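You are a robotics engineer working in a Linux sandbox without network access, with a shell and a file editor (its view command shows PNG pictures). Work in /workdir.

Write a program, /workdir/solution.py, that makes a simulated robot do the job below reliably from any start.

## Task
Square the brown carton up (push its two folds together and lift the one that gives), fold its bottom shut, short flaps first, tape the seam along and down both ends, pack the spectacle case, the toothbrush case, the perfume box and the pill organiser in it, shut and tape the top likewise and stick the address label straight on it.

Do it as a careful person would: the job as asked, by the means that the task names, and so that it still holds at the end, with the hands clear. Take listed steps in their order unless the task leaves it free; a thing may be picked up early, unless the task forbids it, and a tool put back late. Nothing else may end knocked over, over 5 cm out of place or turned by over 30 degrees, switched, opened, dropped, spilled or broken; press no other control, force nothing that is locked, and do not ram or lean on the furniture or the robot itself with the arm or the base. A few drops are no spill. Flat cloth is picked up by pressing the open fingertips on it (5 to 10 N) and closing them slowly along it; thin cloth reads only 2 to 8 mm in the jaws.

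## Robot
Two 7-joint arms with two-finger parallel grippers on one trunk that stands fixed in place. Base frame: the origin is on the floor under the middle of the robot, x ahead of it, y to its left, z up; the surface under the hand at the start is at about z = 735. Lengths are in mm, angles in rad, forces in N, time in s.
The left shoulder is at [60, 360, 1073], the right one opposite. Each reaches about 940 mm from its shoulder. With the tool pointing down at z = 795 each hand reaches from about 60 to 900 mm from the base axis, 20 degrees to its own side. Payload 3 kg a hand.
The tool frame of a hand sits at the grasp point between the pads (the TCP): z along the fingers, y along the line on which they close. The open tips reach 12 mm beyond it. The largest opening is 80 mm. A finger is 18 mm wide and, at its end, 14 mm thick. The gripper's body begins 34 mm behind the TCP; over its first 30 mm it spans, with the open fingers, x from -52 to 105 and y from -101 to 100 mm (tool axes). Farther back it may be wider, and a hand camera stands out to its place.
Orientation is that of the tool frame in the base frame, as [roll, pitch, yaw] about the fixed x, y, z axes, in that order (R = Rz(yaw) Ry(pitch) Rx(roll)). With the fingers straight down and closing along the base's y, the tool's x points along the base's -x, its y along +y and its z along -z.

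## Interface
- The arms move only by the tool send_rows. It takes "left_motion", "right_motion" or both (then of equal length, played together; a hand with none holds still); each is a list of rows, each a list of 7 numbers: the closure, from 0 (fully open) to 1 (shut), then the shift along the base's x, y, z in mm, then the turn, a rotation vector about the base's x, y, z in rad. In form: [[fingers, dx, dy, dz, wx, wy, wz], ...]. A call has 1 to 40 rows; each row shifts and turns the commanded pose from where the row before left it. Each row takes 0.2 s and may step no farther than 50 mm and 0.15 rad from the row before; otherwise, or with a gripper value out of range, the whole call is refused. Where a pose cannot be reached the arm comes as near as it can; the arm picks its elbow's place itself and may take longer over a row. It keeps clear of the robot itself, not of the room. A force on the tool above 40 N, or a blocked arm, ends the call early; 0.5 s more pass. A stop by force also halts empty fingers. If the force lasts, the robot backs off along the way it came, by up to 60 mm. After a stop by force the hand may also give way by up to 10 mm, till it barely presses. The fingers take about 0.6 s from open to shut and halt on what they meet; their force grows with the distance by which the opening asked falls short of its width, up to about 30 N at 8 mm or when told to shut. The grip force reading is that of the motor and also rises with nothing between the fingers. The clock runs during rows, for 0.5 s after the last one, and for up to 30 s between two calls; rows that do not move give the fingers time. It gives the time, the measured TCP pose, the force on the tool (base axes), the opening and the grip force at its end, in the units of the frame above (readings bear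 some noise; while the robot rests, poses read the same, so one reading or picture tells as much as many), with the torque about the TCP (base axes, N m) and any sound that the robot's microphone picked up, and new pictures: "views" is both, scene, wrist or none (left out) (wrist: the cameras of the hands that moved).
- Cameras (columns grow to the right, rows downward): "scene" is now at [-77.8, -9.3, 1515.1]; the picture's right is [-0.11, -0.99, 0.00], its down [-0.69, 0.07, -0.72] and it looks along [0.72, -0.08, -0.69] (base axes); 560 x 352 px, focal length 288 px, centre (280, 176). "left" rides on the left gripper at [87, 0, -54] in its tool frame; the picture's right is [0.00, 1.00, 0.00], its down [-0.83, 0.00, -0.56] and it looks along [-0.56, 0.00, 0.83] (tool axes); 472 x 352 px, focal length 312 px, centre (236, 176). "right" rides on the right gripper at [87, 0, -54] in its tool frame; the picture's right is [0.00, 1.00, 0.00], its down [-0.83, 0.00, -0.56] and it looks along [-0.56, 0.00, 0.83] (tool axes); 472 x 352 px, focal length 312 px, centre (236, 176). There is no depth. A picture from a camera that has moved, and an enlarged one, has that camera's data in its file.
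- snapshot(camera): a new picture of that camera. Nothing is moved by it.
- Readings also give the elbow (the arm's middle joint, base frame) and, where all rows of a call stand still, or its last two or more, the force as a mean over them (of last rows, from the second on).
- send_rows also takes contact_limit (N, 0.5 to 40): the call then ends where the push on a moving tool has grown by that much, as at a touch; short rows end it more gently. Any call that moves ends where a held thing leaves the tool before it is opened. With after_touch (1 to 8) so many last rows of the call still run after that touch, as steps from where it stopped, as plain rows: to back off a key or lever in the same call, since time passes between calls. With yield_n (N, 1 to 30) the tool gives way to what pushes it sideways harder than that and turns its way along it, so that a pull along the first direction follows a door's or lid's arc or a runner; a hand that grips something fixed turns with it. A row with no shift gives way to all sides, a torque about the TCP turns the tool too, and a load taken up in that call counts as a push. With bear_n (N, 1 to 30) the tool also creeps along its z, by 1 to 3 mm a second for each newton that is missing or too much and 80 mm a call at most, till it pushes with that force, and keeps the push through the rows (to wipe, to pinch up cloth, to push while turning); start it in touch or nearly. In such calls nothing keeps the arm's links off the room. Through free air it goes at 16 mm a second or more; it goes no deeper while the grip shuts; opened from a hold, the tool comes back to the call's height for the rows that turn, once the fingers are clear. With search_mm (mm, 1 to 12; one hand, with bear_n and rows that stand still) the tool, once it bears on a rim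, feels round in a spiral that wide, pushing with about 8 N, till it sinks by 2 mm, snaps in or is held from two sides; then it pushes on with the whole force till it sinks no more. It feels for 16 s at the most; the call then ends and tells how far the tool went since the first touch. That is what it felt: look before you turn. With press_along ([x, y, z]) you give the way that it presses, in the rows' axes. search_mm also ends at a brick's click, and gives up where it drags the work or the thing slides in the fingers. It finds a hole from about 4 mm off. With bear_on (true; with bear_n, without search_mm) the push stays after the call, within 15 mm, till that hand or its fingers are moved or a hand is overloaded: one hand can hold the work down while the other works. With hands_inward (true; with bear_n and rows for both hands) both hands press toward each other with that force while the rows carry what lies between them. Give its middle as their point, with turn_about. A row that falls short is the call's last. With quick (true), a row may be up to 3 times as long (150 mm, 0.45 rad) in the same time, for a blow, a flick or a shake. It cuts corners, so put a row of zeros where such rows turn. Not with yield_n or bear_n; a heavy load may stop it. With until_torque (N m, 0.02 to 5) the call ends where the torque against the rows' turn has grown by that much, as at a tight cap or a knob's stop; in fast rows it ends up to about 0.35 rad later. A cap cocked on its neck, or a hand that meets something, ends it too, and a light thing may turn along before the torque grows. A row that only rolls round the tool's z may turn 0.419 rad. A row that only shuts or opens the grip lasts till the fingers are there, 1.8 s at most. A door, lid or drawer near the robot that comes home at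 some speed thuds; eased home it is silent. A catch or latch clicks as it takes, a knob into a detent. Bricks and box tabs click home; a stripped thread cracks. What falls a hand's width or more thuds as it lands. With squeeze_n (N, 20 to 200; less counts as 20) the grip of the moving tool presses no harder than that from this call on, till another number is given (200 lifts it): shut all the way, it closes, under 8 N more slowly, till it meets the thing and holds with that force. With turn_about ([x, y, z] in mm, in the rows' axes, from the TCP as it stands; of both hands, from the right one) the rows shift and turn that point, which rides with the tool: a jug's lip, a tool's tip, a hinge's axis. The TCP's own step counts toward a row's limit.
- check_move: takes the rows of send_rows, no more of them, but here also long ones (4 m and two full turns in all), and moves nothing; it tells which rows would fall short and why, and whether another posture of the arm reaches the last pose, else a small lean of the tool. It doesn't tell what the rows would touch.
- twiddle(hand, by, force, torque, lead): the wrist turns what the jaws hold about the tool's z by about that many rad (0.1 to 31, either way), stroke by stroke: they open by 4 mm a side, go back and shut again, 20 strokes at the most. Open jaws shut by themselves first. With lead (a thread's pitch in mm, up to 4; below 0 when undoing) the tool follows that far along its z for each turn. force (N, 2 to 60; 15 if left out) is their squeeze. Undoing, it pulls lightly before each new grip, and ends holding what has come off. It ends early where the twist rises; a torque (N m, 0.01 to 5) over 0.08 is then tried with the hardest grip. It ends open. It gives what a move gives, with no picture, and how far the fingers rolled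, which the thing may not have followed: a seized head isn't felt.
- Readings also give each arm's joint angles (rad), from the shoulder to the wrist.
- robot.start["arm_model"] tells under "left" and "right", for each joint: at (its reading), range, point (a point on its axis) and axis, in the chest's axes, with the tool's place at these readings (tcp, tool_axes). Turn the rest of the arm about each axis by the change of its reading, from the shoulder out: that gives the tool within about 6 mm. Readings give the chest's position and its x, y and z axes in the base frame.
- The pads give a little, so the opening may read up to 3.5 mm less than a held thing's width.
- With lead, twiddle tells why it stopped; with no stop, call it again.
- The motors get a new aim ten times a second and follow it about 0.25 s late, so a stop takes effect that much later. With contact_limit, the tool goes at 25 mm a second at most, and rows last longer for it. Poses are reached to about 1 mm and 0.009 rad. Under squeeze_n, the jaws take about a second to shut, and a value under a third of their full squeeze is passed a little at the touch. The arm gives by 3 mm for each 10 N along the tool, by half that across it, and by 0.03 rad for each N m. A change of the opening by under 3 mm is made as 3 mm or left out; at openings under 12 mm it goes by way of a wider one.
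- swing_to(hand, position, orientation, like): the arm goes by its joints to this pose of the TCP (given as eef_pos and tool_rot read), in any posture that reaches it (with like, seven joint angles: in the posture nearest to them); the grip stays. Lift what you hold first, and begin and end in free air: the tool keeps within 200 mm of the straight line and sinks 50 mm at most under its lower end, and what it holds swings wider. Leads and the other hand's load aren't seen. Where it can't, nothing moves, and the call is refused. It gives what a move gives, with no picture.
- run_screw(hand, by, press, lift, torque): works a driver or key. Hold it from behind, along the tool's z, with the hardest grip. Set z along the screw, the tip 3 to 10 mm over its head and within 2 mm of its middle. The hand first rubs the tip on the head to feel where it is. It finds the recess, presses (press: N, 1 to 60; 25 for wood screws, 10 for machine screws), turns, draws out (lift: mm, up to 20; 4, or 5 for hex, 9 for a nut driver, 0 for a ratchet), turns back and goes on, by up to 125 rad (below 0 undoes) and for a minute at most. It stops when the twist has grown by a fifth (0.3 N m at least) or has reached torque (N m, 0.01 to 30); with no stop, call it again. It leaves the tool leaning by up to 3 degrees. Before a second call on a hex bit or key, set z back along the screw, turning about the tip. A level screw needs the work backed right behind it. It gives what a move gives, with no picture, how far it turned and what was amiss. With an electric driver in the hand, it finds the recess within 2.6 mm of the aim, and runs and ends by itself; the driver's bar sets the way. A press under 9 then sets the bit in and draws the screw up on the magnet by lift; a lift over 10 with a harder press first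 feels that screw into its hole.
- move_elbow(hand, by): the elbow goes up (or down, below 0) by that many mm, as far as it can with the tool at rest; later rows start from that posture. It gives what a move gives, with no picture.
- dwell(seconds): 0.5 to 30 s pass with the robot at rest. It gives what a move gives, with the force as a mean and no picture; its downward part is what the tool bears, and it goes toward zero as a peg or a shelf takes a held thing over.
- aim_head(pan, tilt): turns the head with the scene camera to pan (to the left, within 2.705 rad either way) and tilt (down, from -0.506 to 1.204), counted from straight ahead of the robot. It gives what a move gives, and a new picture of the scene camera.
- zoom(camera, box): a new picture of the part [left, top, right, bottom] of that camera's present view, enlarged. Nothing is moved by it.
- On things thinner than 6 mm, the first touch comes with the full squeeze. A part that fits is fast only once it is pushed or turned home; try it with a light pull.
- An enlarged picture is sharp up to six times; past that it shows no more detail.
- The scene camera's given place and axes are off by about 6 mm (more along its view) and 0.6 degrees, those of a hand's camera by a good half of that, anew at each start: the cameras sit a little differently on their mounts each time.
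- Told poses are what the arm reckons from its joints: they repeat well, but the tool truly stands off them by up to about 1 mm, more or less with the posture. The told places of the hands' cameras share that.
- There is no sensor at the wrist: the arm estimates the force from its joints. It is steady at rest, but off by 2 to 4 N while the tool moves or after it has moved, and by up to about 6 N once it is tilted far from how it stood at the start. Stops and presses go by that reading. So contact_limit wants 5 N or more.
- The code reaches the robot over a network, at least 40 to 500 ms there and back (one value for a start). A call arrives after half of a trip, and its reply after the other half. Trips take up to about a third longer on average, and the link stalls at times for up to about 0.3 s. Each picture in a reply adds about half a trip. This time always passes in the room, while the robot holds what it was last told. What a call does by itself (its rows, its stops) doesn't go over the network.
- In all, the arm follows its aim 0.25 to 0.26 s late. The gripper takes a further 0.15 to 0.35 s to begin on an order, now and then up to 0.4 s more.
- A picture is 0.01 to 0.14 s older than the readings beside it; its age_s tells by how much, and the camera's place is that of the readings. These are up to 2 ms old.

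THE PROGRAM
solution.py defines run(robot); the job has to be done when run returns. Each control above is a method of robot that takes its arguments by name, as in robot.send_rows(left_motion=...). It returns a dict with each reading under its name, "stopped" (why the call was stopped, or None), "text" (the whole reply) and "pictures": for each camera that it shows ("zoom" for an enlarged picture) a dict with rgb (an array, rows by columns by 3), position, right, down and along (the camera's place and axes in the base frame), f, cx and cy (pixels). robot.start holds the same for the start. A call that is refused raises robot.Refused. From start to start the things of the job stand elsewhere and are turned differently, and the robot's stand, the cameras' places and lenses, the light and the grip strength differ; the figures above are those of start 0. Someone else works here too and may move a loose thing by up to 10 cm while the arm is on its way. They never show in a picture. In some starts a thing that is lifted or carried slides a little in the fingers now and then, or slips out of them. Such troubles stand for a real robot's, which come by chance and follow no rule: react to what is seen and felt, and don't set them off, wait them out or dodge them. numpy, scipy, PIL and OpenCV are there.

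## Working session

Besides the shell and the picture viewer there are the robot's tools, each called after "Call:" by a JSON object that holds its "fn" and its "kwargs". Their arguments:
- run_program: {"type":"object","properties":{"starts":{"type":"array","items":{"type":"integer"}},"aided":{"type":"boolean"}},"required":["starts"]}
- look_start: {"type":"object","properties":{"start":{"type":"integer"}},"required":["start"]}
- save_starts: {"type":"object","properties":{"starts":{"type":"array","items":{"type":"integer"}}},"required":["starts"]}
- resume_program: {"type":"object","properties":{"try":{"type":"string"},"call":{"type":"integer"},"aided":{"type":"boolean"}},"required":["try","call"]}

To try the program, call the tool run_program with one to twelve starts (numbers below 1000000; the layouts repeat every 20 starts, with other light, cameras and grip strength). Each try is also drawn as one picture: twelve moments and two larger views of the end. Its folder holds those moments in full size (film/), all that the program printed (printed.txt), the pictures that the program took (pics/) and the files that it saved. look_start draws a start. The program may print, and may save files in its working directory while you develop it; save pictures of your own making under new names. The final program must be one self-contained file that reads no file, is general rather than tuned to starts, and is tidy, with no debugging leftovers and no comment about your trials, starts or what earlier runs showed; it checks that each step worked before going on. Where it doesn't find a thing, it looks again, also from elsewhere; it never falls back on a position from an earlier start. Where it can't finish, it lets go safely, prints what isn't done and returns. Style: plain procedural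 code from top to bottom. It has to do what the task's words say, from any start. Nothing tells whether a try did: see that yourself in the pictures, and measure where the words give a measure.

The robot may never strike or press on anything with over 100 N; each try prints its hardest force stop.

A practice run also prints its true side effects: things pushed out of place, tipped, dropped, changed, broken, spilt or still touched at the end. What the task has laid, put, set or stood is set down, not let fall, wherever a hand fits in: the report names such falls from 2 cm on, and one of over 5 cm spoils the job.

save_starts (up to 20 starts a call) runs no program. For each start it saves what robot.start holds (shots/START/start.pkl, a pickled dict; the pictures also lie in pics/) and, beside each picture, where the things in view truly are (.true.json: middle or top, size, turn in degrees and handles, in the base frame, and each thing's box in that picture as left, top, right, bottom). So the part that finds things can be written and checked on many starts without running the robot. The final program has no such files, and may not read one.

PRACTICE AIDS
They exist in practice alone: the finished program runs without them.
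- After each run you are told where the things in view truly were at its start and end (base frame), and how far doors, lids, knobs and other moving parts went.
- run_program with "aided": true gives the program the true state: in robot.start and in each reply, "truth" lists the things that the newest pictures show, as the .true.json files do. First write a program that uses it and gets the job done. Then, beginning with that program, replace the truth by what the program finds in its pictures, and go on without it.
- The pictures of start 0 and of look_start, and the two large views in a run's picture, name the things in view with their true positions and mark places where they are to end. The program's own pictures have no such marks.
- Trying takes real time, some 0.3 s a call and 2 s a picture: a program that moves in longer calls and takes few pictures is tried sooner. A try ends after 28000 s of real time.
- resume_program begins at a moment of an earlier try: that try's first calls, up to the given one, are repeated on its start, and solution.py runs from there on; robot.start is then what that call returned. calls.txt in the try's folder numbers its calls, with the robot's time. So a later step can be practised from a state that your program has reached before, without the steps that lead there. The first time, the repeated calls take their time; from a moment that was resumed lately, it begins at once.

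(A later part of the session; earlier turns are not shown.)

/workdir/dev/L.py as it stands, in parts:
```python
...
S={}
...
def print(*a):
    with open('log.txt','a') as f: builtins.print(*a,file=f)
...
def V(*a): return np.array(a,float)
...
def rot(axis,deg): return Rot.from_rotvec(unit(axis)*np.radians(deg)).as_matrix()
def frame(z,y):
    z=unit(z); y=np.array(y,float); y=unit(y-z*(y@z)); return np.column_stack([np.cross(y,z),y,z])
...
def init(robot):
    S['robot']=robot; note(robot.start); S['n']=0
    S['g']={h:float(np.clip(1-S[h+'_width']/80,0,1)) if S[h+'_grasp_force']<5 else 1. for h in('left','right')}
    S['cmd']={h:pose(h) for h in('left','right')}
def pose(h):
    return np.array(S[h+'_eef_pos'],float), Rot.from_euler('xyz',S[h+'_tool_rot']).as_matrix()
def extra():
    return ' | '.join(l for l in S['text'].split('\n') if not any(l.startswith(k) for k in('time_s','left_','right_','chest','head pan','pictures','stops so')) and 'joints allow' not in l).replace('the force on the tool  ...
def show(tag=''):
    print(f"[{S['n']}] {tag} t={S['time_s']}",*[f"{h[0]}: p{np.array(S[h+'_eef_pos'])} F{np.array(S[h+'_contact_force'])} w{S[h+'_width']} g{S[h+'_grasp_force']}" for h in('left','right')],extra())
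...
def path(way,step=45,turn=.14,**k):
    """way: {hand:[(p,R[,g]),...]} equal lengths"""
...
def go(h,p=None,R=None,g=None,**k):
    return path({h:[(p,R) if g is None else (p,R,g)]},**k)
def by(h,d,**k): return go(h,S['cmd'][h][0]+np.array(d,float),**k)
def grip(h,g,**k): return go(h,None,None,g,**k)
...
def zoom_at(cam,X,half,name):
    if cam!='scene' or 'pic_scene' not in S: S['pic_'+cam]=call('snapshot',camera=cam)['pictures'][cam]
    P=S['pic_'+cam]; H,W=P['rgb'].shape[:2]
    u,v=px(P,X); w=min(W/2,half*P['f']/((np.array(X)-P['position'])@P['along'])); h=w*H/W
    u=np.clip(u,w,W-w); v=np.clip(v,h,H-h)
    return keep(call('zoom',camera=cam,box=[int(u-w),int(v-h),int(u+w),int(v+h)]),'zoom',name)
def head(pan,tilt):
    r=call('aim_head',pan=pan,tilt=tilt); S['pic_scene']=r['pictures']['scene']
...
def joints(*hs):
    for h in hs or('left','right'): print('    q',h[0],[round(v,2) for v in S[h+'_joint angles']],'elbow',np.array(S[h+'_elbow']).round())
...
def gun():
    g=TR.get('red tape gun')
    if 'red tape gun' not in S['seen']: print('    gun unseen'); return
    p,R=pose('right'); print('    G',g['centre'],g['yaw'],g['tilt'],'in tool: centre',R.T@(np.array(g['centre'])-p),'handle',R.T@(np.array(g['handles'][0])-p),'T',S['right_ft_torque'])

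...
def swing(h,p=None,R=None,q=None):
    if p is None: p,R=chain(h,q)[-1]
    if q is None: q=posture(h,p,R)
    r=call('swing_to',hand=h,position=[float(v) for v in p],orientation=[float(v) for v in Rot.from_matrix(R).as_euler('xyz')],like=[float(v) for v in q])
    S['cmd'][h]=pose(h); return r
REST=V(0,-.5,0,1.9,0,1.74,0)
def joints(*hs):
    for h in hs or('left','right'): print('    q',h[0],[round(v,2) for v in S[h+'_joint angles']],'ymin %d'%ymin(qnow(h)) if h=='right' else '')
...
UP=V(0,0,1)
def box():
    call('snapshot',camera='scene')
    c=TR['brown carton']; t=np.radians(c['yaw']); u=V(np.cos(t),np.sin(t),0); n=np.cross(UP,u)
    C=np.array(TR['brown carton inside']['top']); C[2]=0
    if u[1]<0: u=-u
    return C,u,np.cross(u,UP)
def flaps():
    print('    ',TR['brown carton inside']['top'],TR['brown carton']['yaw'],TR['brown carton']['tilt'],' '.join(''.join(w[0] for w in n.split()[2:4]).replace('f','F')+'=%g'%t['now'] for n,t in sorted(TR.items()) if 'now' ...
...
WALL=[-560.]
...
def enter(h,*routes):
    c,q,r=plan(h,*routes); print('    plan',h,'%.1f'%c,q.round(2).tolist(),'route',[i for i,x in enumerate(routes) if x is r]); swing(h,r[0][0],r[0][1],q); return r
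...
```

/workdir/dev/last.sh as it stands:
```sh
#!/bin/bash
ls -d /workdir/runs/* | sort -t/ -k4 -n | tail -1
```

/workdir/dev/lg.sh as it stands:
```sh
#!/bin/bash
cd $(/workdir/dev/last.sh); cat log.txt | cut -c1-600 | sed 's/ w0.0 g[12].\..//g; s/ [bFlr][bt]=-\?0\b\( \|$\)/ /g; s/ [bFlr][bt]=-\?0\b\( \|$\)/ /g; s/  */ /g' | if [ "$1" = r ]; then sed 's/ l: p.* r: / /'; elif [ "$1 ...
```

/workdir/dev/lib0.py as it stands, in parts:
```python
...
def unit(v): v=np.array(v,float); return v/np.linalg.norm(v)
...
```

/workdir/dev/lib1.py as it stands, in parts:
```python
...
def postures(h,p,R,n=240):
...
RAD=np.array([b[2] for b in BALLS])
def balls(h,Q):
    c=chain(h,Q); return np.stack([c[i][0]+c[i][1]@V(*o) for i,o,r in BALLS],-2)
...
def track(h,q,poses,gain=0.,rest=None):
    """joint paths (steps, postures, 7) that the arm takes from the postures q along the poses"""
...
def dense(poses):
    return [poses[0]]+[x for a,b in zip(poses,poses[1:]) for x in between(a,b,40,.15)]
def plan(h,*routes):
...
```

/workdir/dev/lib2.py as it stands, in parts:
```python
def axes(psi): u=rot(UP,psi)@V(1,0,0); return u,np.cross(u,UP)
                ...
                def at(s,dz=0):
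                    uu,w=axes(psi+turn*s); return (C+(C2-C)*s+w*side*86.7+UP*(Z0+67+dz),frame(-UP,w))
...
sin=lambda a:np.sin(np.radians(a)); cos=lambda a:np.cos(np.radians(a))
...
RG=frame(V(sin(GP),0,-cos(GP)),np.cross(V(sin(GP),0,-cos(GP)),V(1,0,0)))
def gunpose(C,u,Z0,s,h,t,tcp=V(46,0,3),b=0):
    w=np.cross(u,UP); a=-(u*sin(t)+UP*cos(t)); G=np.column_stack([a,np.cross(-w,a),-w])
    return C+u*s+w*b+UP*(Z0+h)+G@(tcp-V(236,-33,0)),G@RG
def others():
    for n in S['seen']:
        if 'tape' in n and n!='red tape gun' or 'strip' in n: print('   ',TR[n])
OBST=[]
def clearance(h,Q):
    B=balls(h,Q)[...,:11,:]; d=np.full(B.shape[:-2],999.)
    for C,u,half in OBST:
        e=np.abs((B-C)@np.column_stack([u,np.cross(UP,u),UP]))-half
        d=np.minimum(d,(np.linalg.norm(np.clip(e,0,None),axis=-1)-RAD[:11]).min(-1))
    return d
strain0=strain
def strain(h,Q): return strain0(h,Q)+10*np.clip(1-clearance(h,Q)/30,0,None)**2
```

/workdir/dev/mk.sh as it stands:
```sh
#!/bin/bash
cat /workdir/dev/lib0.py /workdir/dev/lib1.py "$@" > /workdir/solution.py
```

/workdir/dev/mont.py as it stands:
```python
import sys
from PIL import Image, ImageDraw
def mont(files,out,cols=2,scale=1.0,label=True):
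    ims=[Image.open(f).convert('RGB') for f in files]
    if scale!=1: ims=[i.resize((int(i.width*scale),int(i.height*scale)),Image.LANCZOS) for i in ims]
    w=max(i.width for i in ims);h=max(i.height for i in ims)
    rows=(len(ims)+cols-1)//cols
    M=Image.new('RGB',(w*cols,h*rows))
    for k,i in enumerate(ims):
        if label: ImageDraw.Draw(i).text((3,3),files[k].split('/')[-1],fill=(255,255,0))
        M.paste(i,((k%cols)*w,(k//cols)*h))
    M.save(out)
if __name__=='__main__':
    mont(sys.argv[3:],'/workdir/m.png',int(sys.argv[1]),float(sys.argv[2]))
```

```bash
cd /workdir; dev/lg.sh; ls runs/038*; cat runs/038*/calls.txt | tail -30 | cut -c1-150
```

```text
[2] bear t=226.6 l: p[608.6 23.4 935.6] F[-2.2 2.2 19.4] w79.9 g0.2 r: p[ 819.7 -287. 1140.5] F[-2.8 -1.9 -5.3] w22.1 g32.3 
 [661.0, -55.0, 916.0] -55.0 90 bb=90.3 bw=90.1 Fb=90.3 Ft=1.2 lb=90 lt=1.3 lw=89.9 rb=90
(-160, -50, -25) roller -158 -49 F 1.3 -3.7 w 22.1 L 17.1 
 [661.0, -55.0, 916.0] -55.0 90 bb=90.3 bw=90.1 Fb=90.3 Ft=1.2 lb=90 lt=1.3 lw=89.9 rb=90
(-146, -50, -25) roller -145 -49 F -1.3 -4.3 w 22.1 L 17.2 
 [661.0, -55.0, 916.0] -55.0 90 bb=90.3 bw=90.1 Fb=90.3 Ft=1.2 lb=90 lt=1.3 lw=89.9 rb=90
(-128, -50, -25) roller -132 -51 F -3.7 -2.8 w 22.1 L 17.8 
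 [655.0, -50.0, 920.0] -55.0 89 bb=90.3 bw=90.1 Fb=90.3 lb=90 lt=1.3 lw=89.9 rb=90 rw=89.9
 G [795.0, -248.0, 979.0] 126.0 90 in tool: centre [ 42.4 -17.2 25.6] handle [-39.7 0.3 -18.1] T [-0.66, -0.69, -0.07]
(-128, 0, -25) roller -130 -0 F -2.2 -6.3 w 22.1 L 17.2 
 [655.0, -49.0, 920.0] -55.0 89 bb=90.3 bw=90.1 Fb=90.3 Ft=1.2 lb=90 lt=1.3 lw=89.9 rb=90
(-100, 13, -20) roller -107 12 F -5.5 -3.0 w 22.8 L 18.1 heard: rip
 [638.0, -41.0, 923.0] -59.0 88 bb=90.3 bw=90.6 Fb=89.7 Ft=1.2 lb=90 lt=6.4 lw=89.4 rb=90
 G [774.0, -221.0, 1051.0] 130.0 89 in tool: centre [ 42.8 -19.2 24.2] handle [-40.2 2.7 -17.5] T [-0.89, -0.8, -0.07]
(-20, 12, -5) roller -31 12 F -9.3 -4.1 w 31.4 L 17.4 heard: rip, rip
 [627.0, -39.0, 921.0] -64.0 88 bb=90.3 bt=2 bw=90.8 Fb=89.5 lb=90 lt=9.7 lw=89.3 rb=90
 G [714.0, -146.0, 1078.0] -88.0 75 in tool: centre [ 40. -34.7 15.8] handle [-37.1 16.2 -6.3] T [-1.13, -0.98, 0.17]
 [592.0, 13.0, 918.0] -78.0 89 bb=42.8 bt=1.1 bw=90.4 Fb=51.2 lb=87.6 lw=89.6 rb=87.1 rw=89.6
(110, 12, 25) roller 112 14 F -1.1 -0.5 w 22.1 L -0.1 
 [592.0, 13.0, 918.0] -90.0 89 bb=42.8 bw=90.4 Fb=48.1 lb=87.4 lw=89.6 rb=87 rw=89.6
 G [578.0, 38.0, 1078.0] -87.0 77 in tool: centre [ 55.4 -16.4 15.4] handle [-36.1 1.1 -5.7] T [0.04, 0.05, 0.2]
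(131, -5, 52) roller 130 -0 F 0.5 5.6 w 22.4 L -0.5 
 [555.0, 141.0, 928.0] -91.0 82 bb=42.8 bw=90.4 Fb=47.4 lb=87.4 rb=87 rt=-3.5 rw=89.6
 G [525.0, 104.0, 1045.0] -79.0 77 in tool: centre [ 55.2 -19.3 10.5] handle [-36.7 2.6 -3.2] T [-0.86, -0.04, -0.04]
(131, -50, 52) roller 130 -38 F 3.7 18.9 w 22.8 L -0.8 heard: snap
 [555.0, 141.0, 928.0] -87.0 75 bb=45.7 bw=89.7 Fb=71.8 lb=88.6 rb=88.8 rt=-2.2 rw=90.3
 G [509.0, 102.0, 1012.0] -95.0 70 in tool: centre [ 54.2 -20.2 -5.9] handle [-37.8 2.5 6.9] T [-1.12, -0.28, -0.04]
(131, -50, 42) roller 131 -46 F 1.7 4.2 w 23.4 L -0.8 
 [555.0, 141.0, 928.0] -85.0 76 bb=45.8 bw=90.6 Fb=69 lb=88.7 rb=88.3 rt=2.7 rw=89.4
(131, -50, 33) roller 132 -46 F 1.8 4.4 w 22.1 L -0.6 
 [555.0, 141.0, 928.0] -84.0 75 bb=46.9 bw=91.2 Fb=64 lb=88.7 rb=88 rt=6.5 rw=88.8
 G [529.0, 64.0, 1027.0] -114.0 55 in tool: centre [ 53.3 -16.7 -12.6] handle [-37.3 1.2 11.1] T [-0.38, -0.22, -0.13]
(170, -40, 33) roller 173 -38 F -0.5 -1.6 w 22.1 L 0.0 
 [555.0, 141.0, 928.0] -83.0 70 bb=47.4 bw=91.2 Fb=52.2 lb=88.3 rb=88.1 rw=88.8
 G [508.0, 97.0, 1035.0] -114.0 55 in tool: centre [ 53.5 -16.4 -12.2] handle [-36.8 0.3 10.9] T [0.18, -0.07, 0.14]
 q r [1.98, 0.9, -1.15, 1.74, 2.38, -0.2, -2.01] ymin -267
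a1.json
a1.png
a2.json
a2.png
a3.json
a3.png
a4.json
a4.png
a5.json
a5.png
a6.json
a6.png
a7.json
a7.png
a8.json
a8.png
calls.txt
film
film.png
log.txt
pics
printed.txt
solution.py
87 217.3 s send_rows
88 219.0 s send_rows
89 222.7 s send_rows
90 223.8 s aim_head
91 224.1 s zoom
92 224.3 s snapshot
93 226.6 s send_rows
94 228.5 s send_rows
95 229.6 s send_rows
96 231.6 s send_rows
97 231.9 s snapshot
98 232.1 s zoom
99 234.3 s send_rows
100 236.9 s send_rows
101 237.1 s zoom
102 241.4 s send_rows
103 241.6 s zoom
104 243.2 s send_rows
105 247.1 s swing_to
106 253.8 s send_rows
107 254.0 s zoom
108 258.1 s send_rows
109 258.3 s zoom
110 260.4 s send_rows
111 260.6 s zoom
112 262.4 s send_rows
113 263.9 s send_rows
114 264.2 s zoom
115 266.2 s send_rows
116 266.5 s zoom
```

View /workdir/m.png

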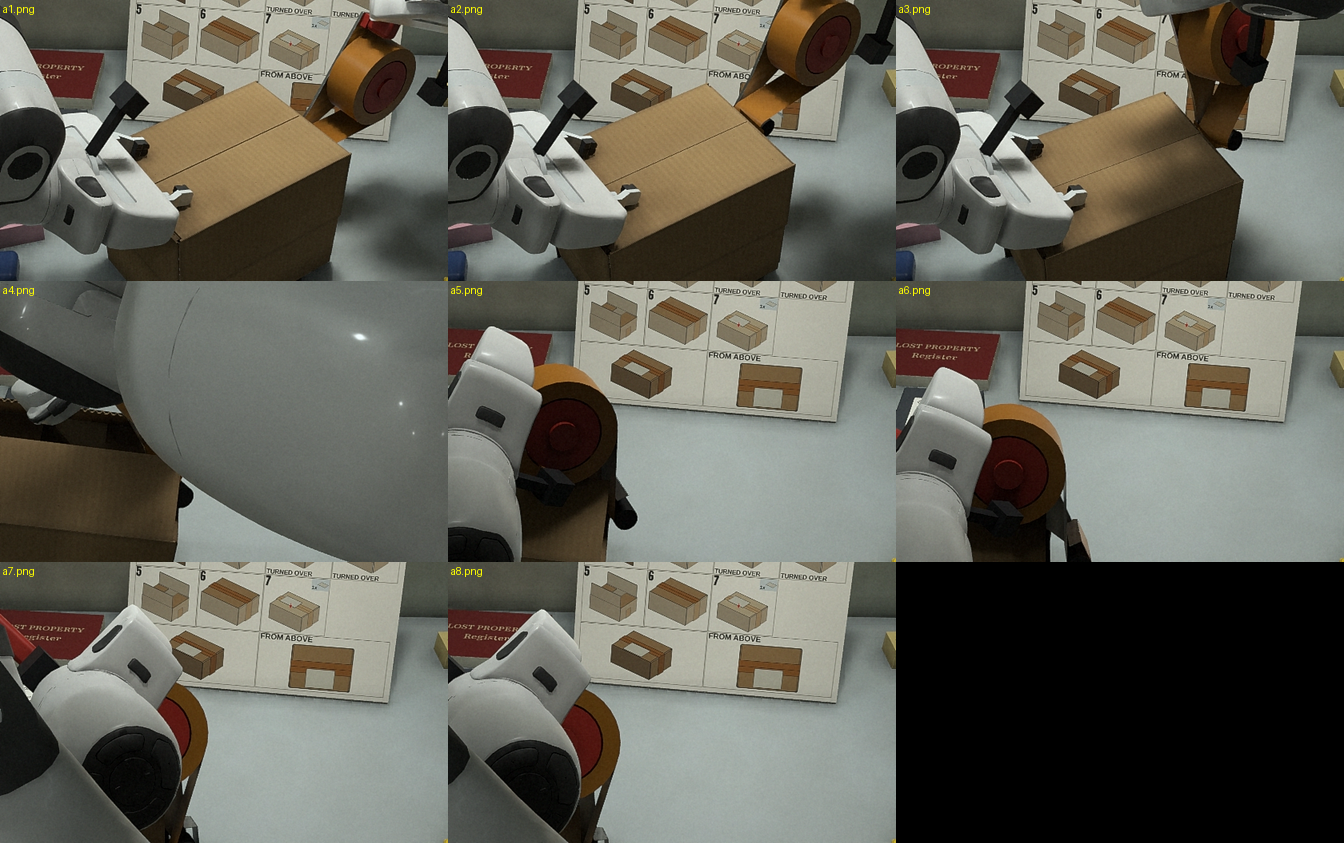

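```bash
cd /workdir; cat >> dev/lib2.py <<'E'
def holds(C,u,Z0):
    w=np.cross(u,UP); at=lambda a,b,c:C+u*a+w*b+UP*(Z0+c)
    def mid(h,a=20):
        z=-u*cos(52)-UP*sin(52); return at(a,0,h+7.5)-12*z,frame(z,np.cross(z,UP)),0.
    def side(h,a=10):
        z=-w*sin(20)-UP*cos(20); return at(a,68,h+5)-12*z,frame(z,np.cross(z,w)),0.
    return mid,side
def bear(h,n=18): return path({h:[(None,None)]*8},bear_n=n,press_along=[0,0,-1],bear_on=True)
E
cat > dev/e23.py <<'E'
def run(robot):
    init(robot); WALL[0]=-600; S['g']['left']=0
    C,u,v=box(); w=v; Z0=921.5; at=lambda a,b,c:C+u*a+w*b+UP*(Z0+c)
    RP=frame(-UP,np.cross(-UP,-u)); P=lambda h:(at(-85,0,h+12),RP,0.)
    mid,side=holds(C,u,Z0)
    if 'Fake' in str(type(robot)):
        z=-u*cos(20)-UP*sin(20); enter('left',[(at(90,0,3)-12*z,frame(z,np.cross(z,UP))),mid(30),mid(0),mid(40),side(40),side(0)])
    grip('right',0); enter('right',[P(120),P(0)]); go('right',*P(10)); go('right',*P(-1),step=3); show('H')
    by('left',[0,0,40]); path({'left':[mid(40),mid(4)]},step=20); bear('left'); show('K'); flaps(); joints()
    go('right',*P(130)); swing('right',q=REST); flaps()
    OBST.append((C+UP*830,u,V(124,89,95)))
    g=dict(yaw=-87,handles=[[809,-446,764]])
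    G=rot(UP,g['yaw']); Hd=np.array(g['handles'][0]); R=G@RG; P=Hd+G@V(46,0,0)
    grip('right',.4)
    enter('right',[(P+UP*150,R),(P,R)])
    go('right',P+UP*16,R,step=20); go('right',P-UP*6,R,contact_limit=6,step=2); show('palm')
    grip('right',1); show('shut'); tcp=G.T@(pose('right')[0]-Hd); print(tcp)
    by('right',[0,0,10],step=3); by('right',[0,0,300],step=25)
    gp=lambda s,h,t:gunpose(C,u,921.5,s,h,t,tcp)
    go('right',*gp(-170,60,-25),step=25); joints('right'); head(0,.72); zoom_at('scene',C+UP*950,330,'a'); show('start')
    if 'Fake' in str(type(robot)): tape(C,u,tcp)
def tape(C,u,tcp):
    gp=lambda s,h,t:gunpose(C,u,921.5,s,h,t,tcp); mid,side=holds(C,u,921.5)
    n=[0]
    def to(*W,pic=False,**k):
        path({'right':[gp(*x) for x in W]},views='scene',**{'step':8,'turn':.06,**k})
        p,R=pose('right'); X=p+R@RG.T@(V(236,-33,0)-tcp)-C; F=np.array(S['right_contact_force'])
        print(W[-1],'roller %.0f %.0f F %.1f %.1f T %.2f'%(X@u,X[2]-921.5,F@u,F[2],S['right_ft_torque']@np.cross(u,UP)),'w',S['right_width'],'L',S['left_contact_force'][2],extra()); flaps(); others()
        if pic: n[0]+=1; gun(); zoom_at('scene',C+UP*940,260,'a%d'%n[0])
    to((-160,-55,-25),step=20); to((-146,-55,-25)); to((-131,-55,-25),step=3)
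    to((-132,-30,-25)); to((-132,0,-25)); to((-131,9,-25),(-124,14,-25),(-110,13,-22),pic=True)
    to((-80,12,-18)); to((-50,12,-15),pic=True)
    by('left',[0,0,35],step=15,views='scene'); flaps(); path({'left':[side(40,30),side(3)]},step=25); bear('left'); show('side'); flaps()
    to((0,12,-10),pic=True); to((60,12,0)); to((110,12,25),pic=True)
    to((123,13,40),(131,9,48),(133,0,52),pic=True); to((132,-25,52));  to((132,-55,52),pic=True)
    to((132,-55,42)); to((132,-55,33),pic=True); to((170,-45,33),pic=True); joints('right')
E
python3 dev/fake.py dev/lib2.py,dev/e23.py 661 -55 125; dev/mk.sh dev/lib2.py dev/e23.py
```

```text
    plan left 7.1 [-0.87, 1.54, 1.31, 2.03, -2.7, 0.22, -2.04] route [0]
    plan right 0.4 [0.34, 0.46, 0.01, 1.47, -0.0, 1.21, -1.83] route [0]
  !! call 8 arms 8 balls (np.int64(13), np.int64(10))
    plan right 0.7 [-0.07, 0.83, -0.0, 1.27, -0.56, 1.05, -1.41] route [0]
  !! call 37 arms 10 balls (np.int64(8), np.int64(11))
  !! call 38 right miss 0 joint 5 margin -0.38 ymin -409
  !! call 38 arms 9 balls (np.int64(8), np.int64(12))
  !! call 40 right miss 0 joint 5 margin -0.43 ymin -302
  !! call 40 arms -46 balls (np.int64(3), np.int64(6))
  !! call 42 right miss 0 joint 5 margin -0.45 ymin -237
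  !! call 42 arms -36 balls (np.int64(3), np.int64(6))
  !! call 43 right miss 0 joint 5 margin -0.48 ymin -233
  !! call 43 arms -23 balls (np.int64(3), np.int64(7))
  !! call 45 right miss 0 joint 5 margin -0.48 ymin -245
  !! call 45 arms -13 balls (np.int64(3), np.int64(7))
  !! call 46 right miss 0 joint 5 margin -0.47 ymin -264
  !! call 46 arms -5 balls (np.int64(3), np.int64(6))
  !! call 48 right miss 0 joint 5 margin -0.48 ymin -263
  !! call 48 arms -18 balls (np.int64(3), np.int64(6))
```

```bash
cd /workdir; cat > dev/L2.py <<'E'
import builtins
exec(''.join(open('/workdir/dev/'+f).read() for f in('lib0.py','lib1.py','lib2.py')))
print=builtins.print
for h in('left','right'): S[h+'_joint angles']=REST
E
cat > /tmp/t1.py <<'E'
exec(open('/workdir/dev/L2.py').read())
WALL[0]=-600
for C,psi in[((661,-55),125),((661,-55),115),((700,-77),125),((640,-180),125),((640,-180),115),((700,-180),125)]:
    C=V(*C,0); u,w=axes(psi); Z0=921.5
    OBST[:]=[(C+UP*830,u,V(124,89,95))]
    gp=lambda s,h,t:gunpose(C,u,Z0,s,h,t)
    W=[(-170,60,-25),(-160,-55,-25),(-132,-55,-25),(-132,13,-25),(-50,12,-15),(0,12,-10),(60,12,0),(110,12,25),(133,13,48),(132,-55,52),(132,-55,33),(170,0,33)]
    r=[gp(*x) for x in W]; c,q,_=plan('right',r); P=dense(r); T=track('right',q,P)[:,0]
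    B=balls('right',T); gb=np.array([[p+R@RG.T@(V(*x)-V(46,0,3)) for x in[(-45,0,0),(132,27,0),(200,-15,0),(236,-33,0)]] for p,R in P]); B=np.concatenate([B,gb],1); rr=np.r_[RAD,20,55,30,25]
    print(C,psi,'right %.1f'%c,q.round(2).tolist(),T[-1].round(2).tolist())
    at=lambda a,b,c:C+u*a+w*b+UP*(Z0+c)
    res=[]
    for a in(-60,0,60):
      for lean in(15,30,45):
        for fwd in(-20,0,20,40):
            z=unit(-UP-w*np.tan(np.radians(lean))-u*np.tan(np.radians(fwd))); R=frame(z,np.cross(z,w)); p=at(a,68,5)-12*z
            Q=postures('left',p,R,120)
            if not len(Q): continue
            L=balls('left',Q); d=(np.linalg.norm(L[:,:,None,None]-B[None,None],axis=-1)-RAD[:,None,None]-rr)
            dd=d[:,:11].min((1,2,3)); dh=d[:,11:].min((1,2,3)); s=strain('left',Q); i=(np.minimum(dd,60)-s*5).argmax(); res.append((round(dd[i]),round(dh[i]),round(s[i],1),a,lean,fwd,Q[i].round(1).tolist()))
    for x in sorted(res,key=lambda x:-min(x[0],x[1]+30)+x[2]*5)[:4]: print('   ',x)
E
python3 /tmp/t1.py
```

```text
[661. -55.   0.] 125 right 5.9 [0.95, 0.88, -1.39, 1.67, 2.05, 1.35, -1.2] [2.2, 1.28, -1.49, 2.0, 1.68, 0.23, -1.01]
    (60, 33, np.float64(0.0), 60, 45, 20, [-0.4, 1.2, 1.1, 1.3, -0.2, 1.3, -2.2])
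    (52, 33, np.float64(0.0), 60, 45, 0, [-0.2, 1.4, 1.3, 0.8, -0.5, 1.8, -1.9])
    (48, 33, np.float64(0.2), 0, 45, 20, [-0.2, 1.4, 1.3, 0.9, -0.5, 1.5, -2.1])
    (38, 27, np.float64(0.0), 60, 45, 40, [-0.5, 1.0, 1.0, 1.6, 0.2, 0.9, -2.7])
[661. -55.   0.] 115 right 9.1 [1.13, 0.68, -1.42, 1.89, 1.96, 1.09, -1.26] [2.08, 1.35, -1.5, 1.88, 1.17, 0.28, -0.41]
    (34, 27, np.float64(0.0), 60, 45, 40, [-0.5, 1.2, 1.2, 1.4, -0.2, 1.1, -2.6])
    (19, 15, np.float64(0.0), 60, 30, 20, [-0.4, 1.3, 1.3, 1.3, -0.7, 1.3, -2.1])
    (14, 33, np.float64(0.7), 60, 45, 20, [-0.3, 1.5, 1.4, 0.9, -0.6, 1.6, -2.2])
    (2, 26, np.float64(0.1), 0, 45, 40, [-0.3, 1.4, 1.3, 1.1, -0.4, 1.2, -2.5])
[700. -77.   0.] 125 right 1.5 [0.68, 0.77, -1.08, 1.46, 1.88, 1.21, -1.2] [1.94, 0.81, -1.14, 1.83, 1.89, -0.16, -1.62]
    (53, 33, np.float64(0.4), 60, 45, 20, [-0.3, 1.4, 1.4, 0.9, -0.5, 1.5, -2.1])
    (38, 27, np.float64(0.0), 60, 45, 40, [-0.3, 1.0, 0.9, 1.4, 0.3, 0.9, -2.7])
    (23, 26, np.float64(0.0), 0, 45, 40, [-0.2, 1.3, 1.1, 1.1, -0.1, 1.0, -2.5])
    (20, 15, np.float64(0.0), 60, 30, 20, [-0.3, 1.1, 1.0, 1.3, -0.2, 1.1, -2.1])
[ 640. -180.    0.] 125 right 5.9 [0.72, 0.8, -1.34, 1.67, 1.94, 1.49, -1.31] [2.38, 1.31, -1.63, 2.34, 2.08, 0.38, -1.45]
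    (60, 33, np.float64(0.0), 60, 45, 20, [-0.1, 1.1, 0.9, 1.2, 0.0, 1.2, -2.2])
    (38, 27, np.float64(0.0), 60, 45, 40, [-0.1, 0.9, 0.8, 1.5, 0.4, 0.8, -2.7])
    (36, 17, np.float64(0.1), 60, 30, 0, [0.1, 1.4, 1.3, 0.8, -0.7, 1.6, -1.7])
    (31, 26, np.float64(0.0), 0, 45, 40, [0.1, 1.1, 0.8, 1.2, 0.3, 0.9, -2.6])
[ 640. -180.    0.] 115 right 23.6 [0.87, 0.54, -1.33, 1.89, 1.81, 1.2, -1.36] [2.21, 1.01, -1.43, 2.18, 1.56, -0.02, -1.03]
    (36, 27, np.float64(0.0), 60, 45, 40, [-0.1, 1.1, 0.9, 1.3, 0.2, 1.0, -2.6])
    (20, 15, np.float64(0.0), 60, 30, 20, [-0.0, 1.2, 1.0, 1.1, -0.3, 1.2, -2.1])
    (12, 26, np.float64(2.3), 0, 45, 40, [0.0, 1.5, 1.4, 0.8, -0.5, 1.2, -2.4])
    (0, 10, np.float64(0.0), 60, 30, 40, [-0.1, 0.9, 0.8, 1.5, 0.2, 0.7, -2.6])
[ 700. -180.    0.] 125 right 3.8 [0.53, 0.91, -1.22, 1.39, 1.99, 1.45, -1.2] [2.19, 1.16, -1.57, 2.17, 2.17, 0.31, -1.66]
    (38, 27, np.float64(0.0), 60, 45, 40, [0.1, 1.0, 0.6, 1.2, 0.5, 1.0, -2.7])
    (20, 15, np.float64(0.0), 60, 30, 20, [0.1, 1.1, 0.7, 1.0, -0.0, 1.1, -2.1])
    (0, 10, np.float64(0.0), 60, 30, 40, [0.1, 0.9, 0.6, 1.4, 0.5, 0.6, -2.6])
    (-13, -3, np.float64(0.0), 60, 15, 20, [0.2, 0.9, 0.6, 1.2, -0.1, 0.9, -2.0])
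```

```bash
cd /workdir; cat >> dev/lib2.py <<'E'
def holds(C,u,Z0):
    w=np.cross(u,UP)
    def hold(a,b,h,az,g):
        o=w*cos(az)+u*sin(az); z=-o*sin(45)-UP*cos(45); return C+u*a+w*b+UP*(Z0+h+8.5)-12*z,frame(z,np.cross(z,UP)),g
    return lambda h:hold(55,6,h,38,0),lambda h:hold(60,70,h,18,.4)
OTHER={'left':[],'right':[]}
GUNB=[((-45,0,0),20),((132,27,0),55),((200,-15,0),30),((236,-33,0),25)]
def sweep(h,q,route,gun=False):
    P=dense([x[:2] for x in route]); B=balls(h,track(h,q,P)[:,0]); r=RAD
    if gun: B=np.concatenate([B,[[p+R@RG.T@(V(*x)-V(46,0,3)) for x,_ in GUNB] for p,R in P]],1); r=np.r_[r,[x[1] for x in GUNB]]
    return B[::2].reshape(-1,3),np.tile(r,len(B[::2]))
def strain(h,Q):
    c=strain0(h,Q)+10*np.clip(1-clearance(h,Q)/30,0,None)**2
    for B,r in OTHER[h]:
        L=balls(h,Q)[...,:11,:]; d=(np.sqrt(np.clip((L**2).sum(-1)[...,None]-2*L@B.T+(B**2).sum(1),0,None))-r).min(-1)-RAD[:11]
        c=c+10*np.clip(1-d.min(-1)/50,0,None)**2
    return c
E
python3 - <<'E'
s=open('/workdir/dev/e23.py').read()
s=s.replace("""enter('left',[(at(90,0,3)-12*z,frame(z,np.cross(z,UP))),mid(30),mid(0),mid(40),side(40),side(0)])""","""enter('left',[(at(90,0,3)-12*z,frame(z,np.cross(z,UP)))])""")
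s=s.replace("""    by('left',[0,0,40]); path({'left':[mid(40),mid(4)]},step=20); bear('left'); show('K'); flaps(); joints()
""","""    OBST.append((C+UP*830,u,V(124,89,95)))
    W=[(-170,60,-25),(-160,-55,-25),(-132,-55,-25),(-132,13,-25),(-50,12,-15),(0,12,-10),(60,12,0),(110,12,25),(133,13,48),(132,-55,52),(132,-55,33),(170,0,33)]
    route=[gunpose(C,u,Z0,*x) for x in W]; c,qg,_=plan('right',route); OTHER['left']=[sweep('right',qg,route,True)]
    by('left',[0,0,20]); by('left',u*80+UP*100); enter('left',[(mid(120)[0]+u*60+w*40,mid(0)[1]),mid(0),mid(35),side(35),side(0)])
    path({'left':[mid(30),mid(4)]},step=20); bear('left'); show('K'); flaps(); joints()
""")
s=s.replace("""    OBST.append((C+UP*830,u,V(124,89,95)))
    g=""","    g=")
s=s.replace("go('right',*gp(-170,60,-25),step=25);","enter('right',[gp(-190,140,-25)]+route); go('right',*gp(-170,60,-25),step=25);")
s=s.replace("path({'left':[side(40,30),side(3)]},step=25)","path({'left':[side(35),side(3)]},step=25)")
open('/workdir/dev/e23.py','w').write(s)
E
python3 dev/fake.py dev/lib2.py,dev/e23.py 661 -55 125; dev/mk.sh dev/lib2.py dev/e23.py
```

```text
    plan left 0.5 [0.48, 0.34, -0.01, 2.19, 2.41, 0.72, 0.42] route [0]
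    plan right 0.4 [0.34, 0.46, 0.01, 1.47, -0.0, 1.21, -1.83] route [0]
    plan left 20.3 [-0.84, 1.06, 1.48, 1.81, -0.34, 1.01, 1.88] route [0]
    plan right 0.7 [-0.07, 0.83, -0.0, 1.27, -0.56, 1.05, -1.41] route [0]
    plan right 2.2 [0.73, 0.62, -1.09, 1.46, 1.72, 1.17, -1.1] route [0]
```

```bash
cd /workdir; python3 - <<'E'
s=open('/workdir/dev/lib2.py').read()
s=s.replace("""    def hold(a,b,h,az,g):
        o=w*cos(az)+u*sin(az); z=-o*sin(45)-UP*cos(45); return C+u*a+w*b+UP*(Z0+h+8.5)-12*z,frame(z,np.cross(z,UP)),g
    return lambda h:hold(55,6,h,38,0),lambda h:hold(60,70,h,18,.4)""","""    def hold(a,b,h,az,g,lean):
        o=w*cos(az)+u*sin(az); z=-o*sin(lean)-UP*cos(lean); return C+u*a+w*b+UP*(Z0+h+2+9*sin(lean))-12*z,frame(z,np.cross(z,o)),g
    return lambda h:hold(58,-2,h,42,0,24),lambda h:hold(60,60,h,18,.4,45)""")
open('/workdir/dev/lib2.py','w').write(s)
s=open('/workdir/dev/e23.py').read()
s=s.replace("OTHER['left']=[sweep('right',qg,route,True)]","OTHER['left']=[]")
s=s.replace("""enter('left',[(mid(120)[0]+u*60+w*40,mid(0)[1]),mid(0),mid(35),side(35),side(0)])""","""OTHER['left']=[sweep('right',qg,route,True)]; c,qs,_=plan('left',[side(0)]); OTHER['left']=[]; print('plan side',c,qs.round(2))
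    top=(mid(120)[0]+u*60+w*40,mid(0)[1]); q=track('left',qs,dense([x[:2] for x in[side(0),side(35),mid(35),mid(0),top]]))[-1,0]; swing('left',*top,q)""")
open('/workdir/dev/e23.py','w').write(s)
E
python3 dev/fake.py dev/lib2.py,dev/e23.py 661 -55 125; dev/mk.sh dev/lib2.py dev/e23.py
```

```text
    plan left 0.5 [0.48, 0.34, -0.01, 2.19, 2.41, 0.72, 0.42] route [0]
    plan right 0.4 [0.34, 0.46, 0.01, 1.47, -0.0, 1.21, -1.83] route [0]
plan side 1.6809687572431082 [-0.3  1.   0.9  1.3  0.   1.3 -1.8]
    plan right 0.7 [-0.07, 0.83, -0.0, 1.27, -0.56, 1.05, -1.41] route [0]
    plan right 2.2 [0.73, 0.62, -1.09, 1.46, 1.72, 1.17, -1.1] route [0]
```

Call:
{"fn": "resume_program", "kwargs": {"try": "035_start14", "call": 79, "aided": true}}

```text
start 14: the program ran to its end; ended at 250 s after 23 calls; force stops 0; side effects: lp carton back bottom is still touched; lp carton front bottom is still touched; lp gun is still touched; picture: runs/039_start14/film.png
truly, at the start (base frame, mm): brown carton middle [713.0, -28.0, 737.0], turned -93.0 degrees; spectacle case middle [615.0, 276.0, 752.0], turned 95.0 degrees; brown carton inside top [668.0, -26.0, 823.0], turned -93.0 degrees; toothbrush case middle [673.0, -465.0, 748.0], turned -82.0 degrees; perfume box middle [703.0, 228.0, 753.0], turned -72.0 degrees; pill organiser middle [591.0, -396.0, 746.0], turned 77.0 degrees; address label middle [814.0, 200.0, 810.0], turned -93.0 degrees; brown carton back bottom flap middle [611.0, -193.0, 747.0], turned to 0.0 degrees (shut 90.0, open 0.0); brown carton back wall middle [705.0, -197.0, 747.0], turned to 178.0 degrees (shut 90.0, open 0.0); label feeder middle [840.0, 199.0, 772.0], turned -93.0 degrees; brown carton left bottom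 flap middle [625.0, 12.0, 744.0], turned to 0.0 degrees (shut 90.0, open 0.0); brown carton front bottom flap middle [619.0, -23.0, 737.0], turned to 0.0 degrees (shut 90.0, open 0.0); brown carton left wall middle [714.0, 7.0, 744.0], turned to 2.0 degrees (shut 90.0, open 0.0); brown carton back top flap middle [798.0, -202.0, 747.0], turned to 0.0 degrees (shut 90.0, open 0.0); brown carton left top flap middle [804.0, 3.0, 744.0], turned to 0.0 degrees (shut 90.0, open 0.0); brown carton front top flap middle [806.0, -32.0, 737.0], turned to 0.0 degrees (shut 90.0, open 0.0)
truly, at the end (base frame, mm): brown carton middle [592.0, -104.0, 871.0], turned -55.0 degrees; spectacle case middle [615.0, 276.0, 752.0], turned 95.0 degrees; brown carton inside top [663.0, -54.0, 916.0], turned -55.0 degrees; toothbrush case middle [673.0, -465.0, 748.0], turned -82.0 degrees; perfume box middle [703.0, 228.0, 753.0], turned -72.0 degrees; pill organiser middle [591.0, -396.0, 746.0], turned 77.0 degrees; address label middle [814.0, 200.0, 810.0], turned -93.0 degrees; brown carton left bottom flap middle [618.0, 11.0, 918.0], turned to 90.0 degrees (shut 90.0, open 0.0); red tape gun middle [817.0, -280.0, 1088.0], turned 128.0 degrees; brown carton back bottom flap middle [699.0, -29.0, 922.0], turned to 90.3 degrees (shut 90.0, open 0.0); brown carton front bottom flap middle [627.0, -79.0, 922.0], turned to 90.3 degrees (shut 90.0, open 0.0); brown carton left wall middle [593.0, 46.0, 871.0], turned to 89.9 degrees (shut 90.0, open 0.0); brown carton back wall middle [734.0, -4.0, 871.0], turned to 90.1 degrees (shut 90.0, open 0.0); brown carton right bottom flap middle [708.0, -118.0, 918.0], turned to 90.0 degrees (shut 90.0, open 0.0); brown carton left top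 flap middle [594.0, 45.0, 782.0], turned to 1.3 degrees (shut 90.0, open 0.0); brown carton front top flap middle [592.0, -104.0, 778.0], turned to 0.1 degrees (shut 90.0, open 0.0)
truly, parts that move: brown carton back bottom flap turns from 90 (shut) to 0 (open) degrees: 0 at the start, 0 to 90.3 on the way, 90.3 at the end; brown carton back wall turns from 90 (shut) to 0 (open) degrees: 178 at the start, 90 to 178 on the way, 90.1 at the end; brown carton left bottom flap turns from 90 (shut) to 0 (open) degrees: 0 at the start, 0 to 90 on the way, 90 at the end; brown carton front bottom flap turns from 90 (shut) to 0 (open) degrees: 0 at the start, 0 to 90.3 on the way, 90.3 at the end; brown carton left wall turns from 90 (shut) to 0 (open) degrees: 2 at the start, 2 to 90 on the way, 89.9 at the end; brown carton back top flap turns from 90 (shut) to 0 (open) degrees: 0 at the start, 0 to 0 on the way, 0 at the end; brown carton left top flap turns from 90 (shut) to 0 (open) degrees: 0 at the start, 0 to 1.3 on the way, 1.3 at the end; brown carton front top flap turns from 90 (shut) to 0 (open) degrees: 0 at the start, 0 to 1.2 on the way, 0.1 at the end
```

```bash
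cd /workdir; dev/lg.sh; d=$(dev/last.sh); python3 dev/mont.py 1 1 $d/a.png
```

```text
 plan right 0.4 [0.34, 0.46, 0.01, 1.47, -0.0, 1.21, -1.83] route [0]
[5] H t=209.4 l: p[606.8 25.3 935.7] F[-0.7 1.5 17.9] w79.9 g0.1 r: p[ 709.8 -125. 936.7] F[-0.8 0.7 8.1] w79.5 g0.0 
plan side 1.6140760562113545 [-0.3 1. 0.9 1.3 0. 1.3 -1.8]
[10] K t=220.2 l: p[627. -3.8 938.2] F[-6.8 2.2 19. ] w79.9 g0.0 r: p[ 710. -124.6 936.6] F[2.5 1.3 7.2] w79.5 g0.0 
 [662.0, -54.0, 916.0] -55.0 90 bb=90.3 bw=90 Fb=90.3 lb=90 lt=1.3 lw=90 rb=90 rw=90
 q l [-0.19, 0.64, 0.78, 1.81, -0.04, 0.75, -1.31] 
 q r [0.3, 0.57, 0.06, 1.6, -0.04, 0.96, -1.82] ymin -398
 [663.0, -54.0, 916.0] -55.0 90 bb=90.3 bw=90 Fb=90.3 lb=90 lt=1.3 lw=90 rb=90 rw=90
 plan right 0.7 [-0.07, 0.83, -0.0, 1.27, -0.56, 1.05, -1.41] route [0]
[16] palm t=236.3 l: p[627.8 -3.2 937.9] F[-4.5 2.2 18.4] w79.9 g0.1 r: p[ 812.4 -491.4 764.5] F[1.7 0.6 4. ] w47.5 g0.0 stopped in row 11 (right hand): TOUCH
[17] shut t=238.1 l: p[627.8 -3.3 937.9] F[-4.6 2.1 18.5] w79.9 g0.0 r: p[ 811.5 -491.6 764.8] F[0.8 3.3 5.4] w21.8 g32.4 
[45.7 0.1 0.8]
 plan right 5.6 [0.8, 0.68, -1.23, 1.49, 1.8, 1.25, -1.1] route [0]
 q r [0.82, 0.65, -1.1, 1.64, 1.83, 1.15, -1.26] ymin -424
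[23] start t=249.6 l: p[628. -3.2 937.9] F[-4.6 2.6 18.7] w79.9 g0.0 r: p[ 820.9 -284.8 1140.1] F[-3.1 -1.1 -2.9] w22.1 g31.5 2.89 times; it has an f, cx and cy of its own
```

View /workdir/m.png

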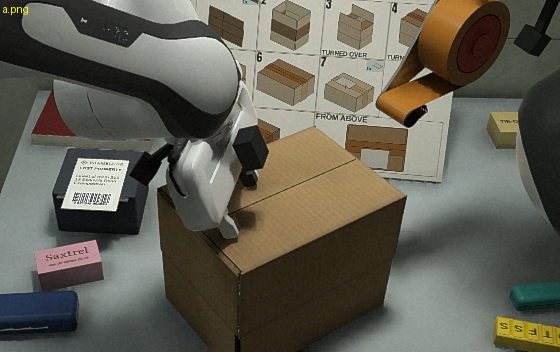

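```bash
cd /workdir; tail -2 runs/039*/calls.txt; cat > dev/e24.py <<'E'
def run(robot):
    init(robot); WALL[0]=-600; S['g']['left']=0
    C,u,v=box(); bear('left'); tape(C,u,V(45.7,0,.8))
E
dev/mk.sh dev/lib2.py dev/e23.py dev/e24.py
```

```text
101 249.6 s aim_head
102 249.9 s zoom
```

Call:
{"fn": "resume_program", "kwargs": {"try": "039_start14", "call": 102, "aided": true}}

```text
start 14: the program ran to its end; ended at 296 s after 31 calls; force stops 0; side effects: lp carton back bottom is still touched; lp gun is still touched; picture: runs/040_start14/film.png
truly, at the start (base frame, mm): brown carton middle [713.0, -28.0, 737.0], turned -93.0 degrees; spectacle case middle [615.0, 276.0, 752.0], turned 95.0 degrees; brown carton inside top [668.0, -26.0, 823.0], turned -93.0 degrees; toothbrush case middle [673.0, -465.0, 748.0], turned -82.0 degrees; perfume box middle [703.0, 228.0, 753.0], turned -72.0 degrees; pill organiser middle [591.0, -396.0, 746.0], turned 77.0 degrees; address label middle [814.0, 200.0, 810.0], turned -93.0 degrees; brown carton back bottom flap middle [611.0, -193.0, 747.0], turned to 0.0 degrees (shut 90.0, open 0.0); brown carton back wall middle [705.0, -197.0, 747.0], turned to 178.0 degrees (shut 90.0, open 0.0); label feeder middle [840.0, 199.0, 772.0], turned -93.0 degrees; brown carton left bottom flap middle [625.0, 12.0, 744.0], turned to 0.0 degrees (shut 90.0, open 0.0); brown carton front bottom flap middle [619.0, -23.0, 737.0], turned to 0.0 degrees (shut 90.0, open 0.0); brown carton left wall middle [714.0, 7.0, 744.0], turned to 2.0 degrees (shut 90.0, open 0.0); brown carton back top flap middle [798.0, -202.0, 747.0], turned to 0.0 degrees (shut 90.0, open 0.0); brown carton left top flap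 middle [804.0, 3.0, 744.0], turned to 0.0 degrees (shut 90.0, open 0.0); brown carton front top flap middle [806.0, -32.0, 737.0], turned to 0.0 degrees (shut 90.0, open 0.0)
truly, at the end (base frame, mm): brown carton middle [593.0, -104.0, 871.0], turned -55.0 degrees; brown carton inside top [664.0, -54.0, 916.0], turned -55.0 degrees; toothbrush case middle [673.0, -465.0, 748.0], turned -82.0 degrees; pill organiser middle [591.0, -396.0, 746.0], turned 77.0 degrees; brown carton back bottom flap middle [700.0, -29.0, 922.0], turned to 90.3 degrees (shut 90.0, open 0.0); brown carton left bottom flap middle [619.0, 11.0, 918.0], turned to 90.0 degrees (shut 90.0, open 0.0); red tape gun middle [543.0, 113.0, 1023.0], turned -57.0 degrees; brown carton back wall middle [735.0, -4.0, 871.0], turned to 90.1 degrees (shut 90.0, open 0.0); brown carton left wall middle [594.0, 46.0, 871.0], turned to 89.9 degrees (shut 90.0, open 0.0); brown carton front bottom flap middle [628.0, -79.0, 922.0], turned to 90.2 degrees (shut 90.0, open 0.0); brown carton right bottom flap middle [709.0, -118.0, 918.0], turned to 90.0 degrees (shut 90.0, open 0.0); brown carton left top flap middle [595.0, 45.0, 782.0], turned to 1.3 degrees (shut 90.0, open 0.0); brown carton right wall middle [734.0, -153.0, 871.0], turned to 89.9 degrees (shut 90.0, open 0.0); brown carton front top flap middle [593.0, -104.0, 778.0], turned to -0.3 degrees (shut 90.0, open 0.0); brown carton right top flap middle [734.0, -153.0, 782.0], turned to 0.1 degrees (shut 90.0, open 0.0); label feeder middle [840.0, 199.0, 772.0], turned -93.0 degrees
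truly, parts that move: brown carton back bottom flap turns from 90 (shut) to 0 (open) degrees: 0 at the start, 0 to 90.3 on the way, 90.3 at the end; brown carton back wall turns from 90 (shut) to 0 (open) degrees: 178 at the start, 90 to 178 on the way, 90.1 at the end; brown carton left bottom flap turns from 90 (shut) to 0 (open) degrees: 0 at the start, 0 to 90 on the way, 90 at the end; brown carton front bottom flap turns from 90 (shut) to 0 (open) degrees: 0 at the start, 0 to 90.3 on the way, 90.2 at the end; brown carton left wall turns from 90 (shut) to 0 (open) degrees: 2 at the start, 2 to 90 on the way, 89.9 at the end; brown carton back top flap turns from 90 (shut) to 0 (open) degrees: 0 at the start, 0 to 0 on the way, 0 at the end; brown carton left top flap turns from 90 (shut) to 0 (open) degrees: 0 at the start, 0 to 1.3 on the way, 1.3 at the end; brown carton front top flap turns from 90 (shut) to 0 (open) degrees: 0 at the start, -0.5 to 1.2 on the way, -0.3 at the end
```

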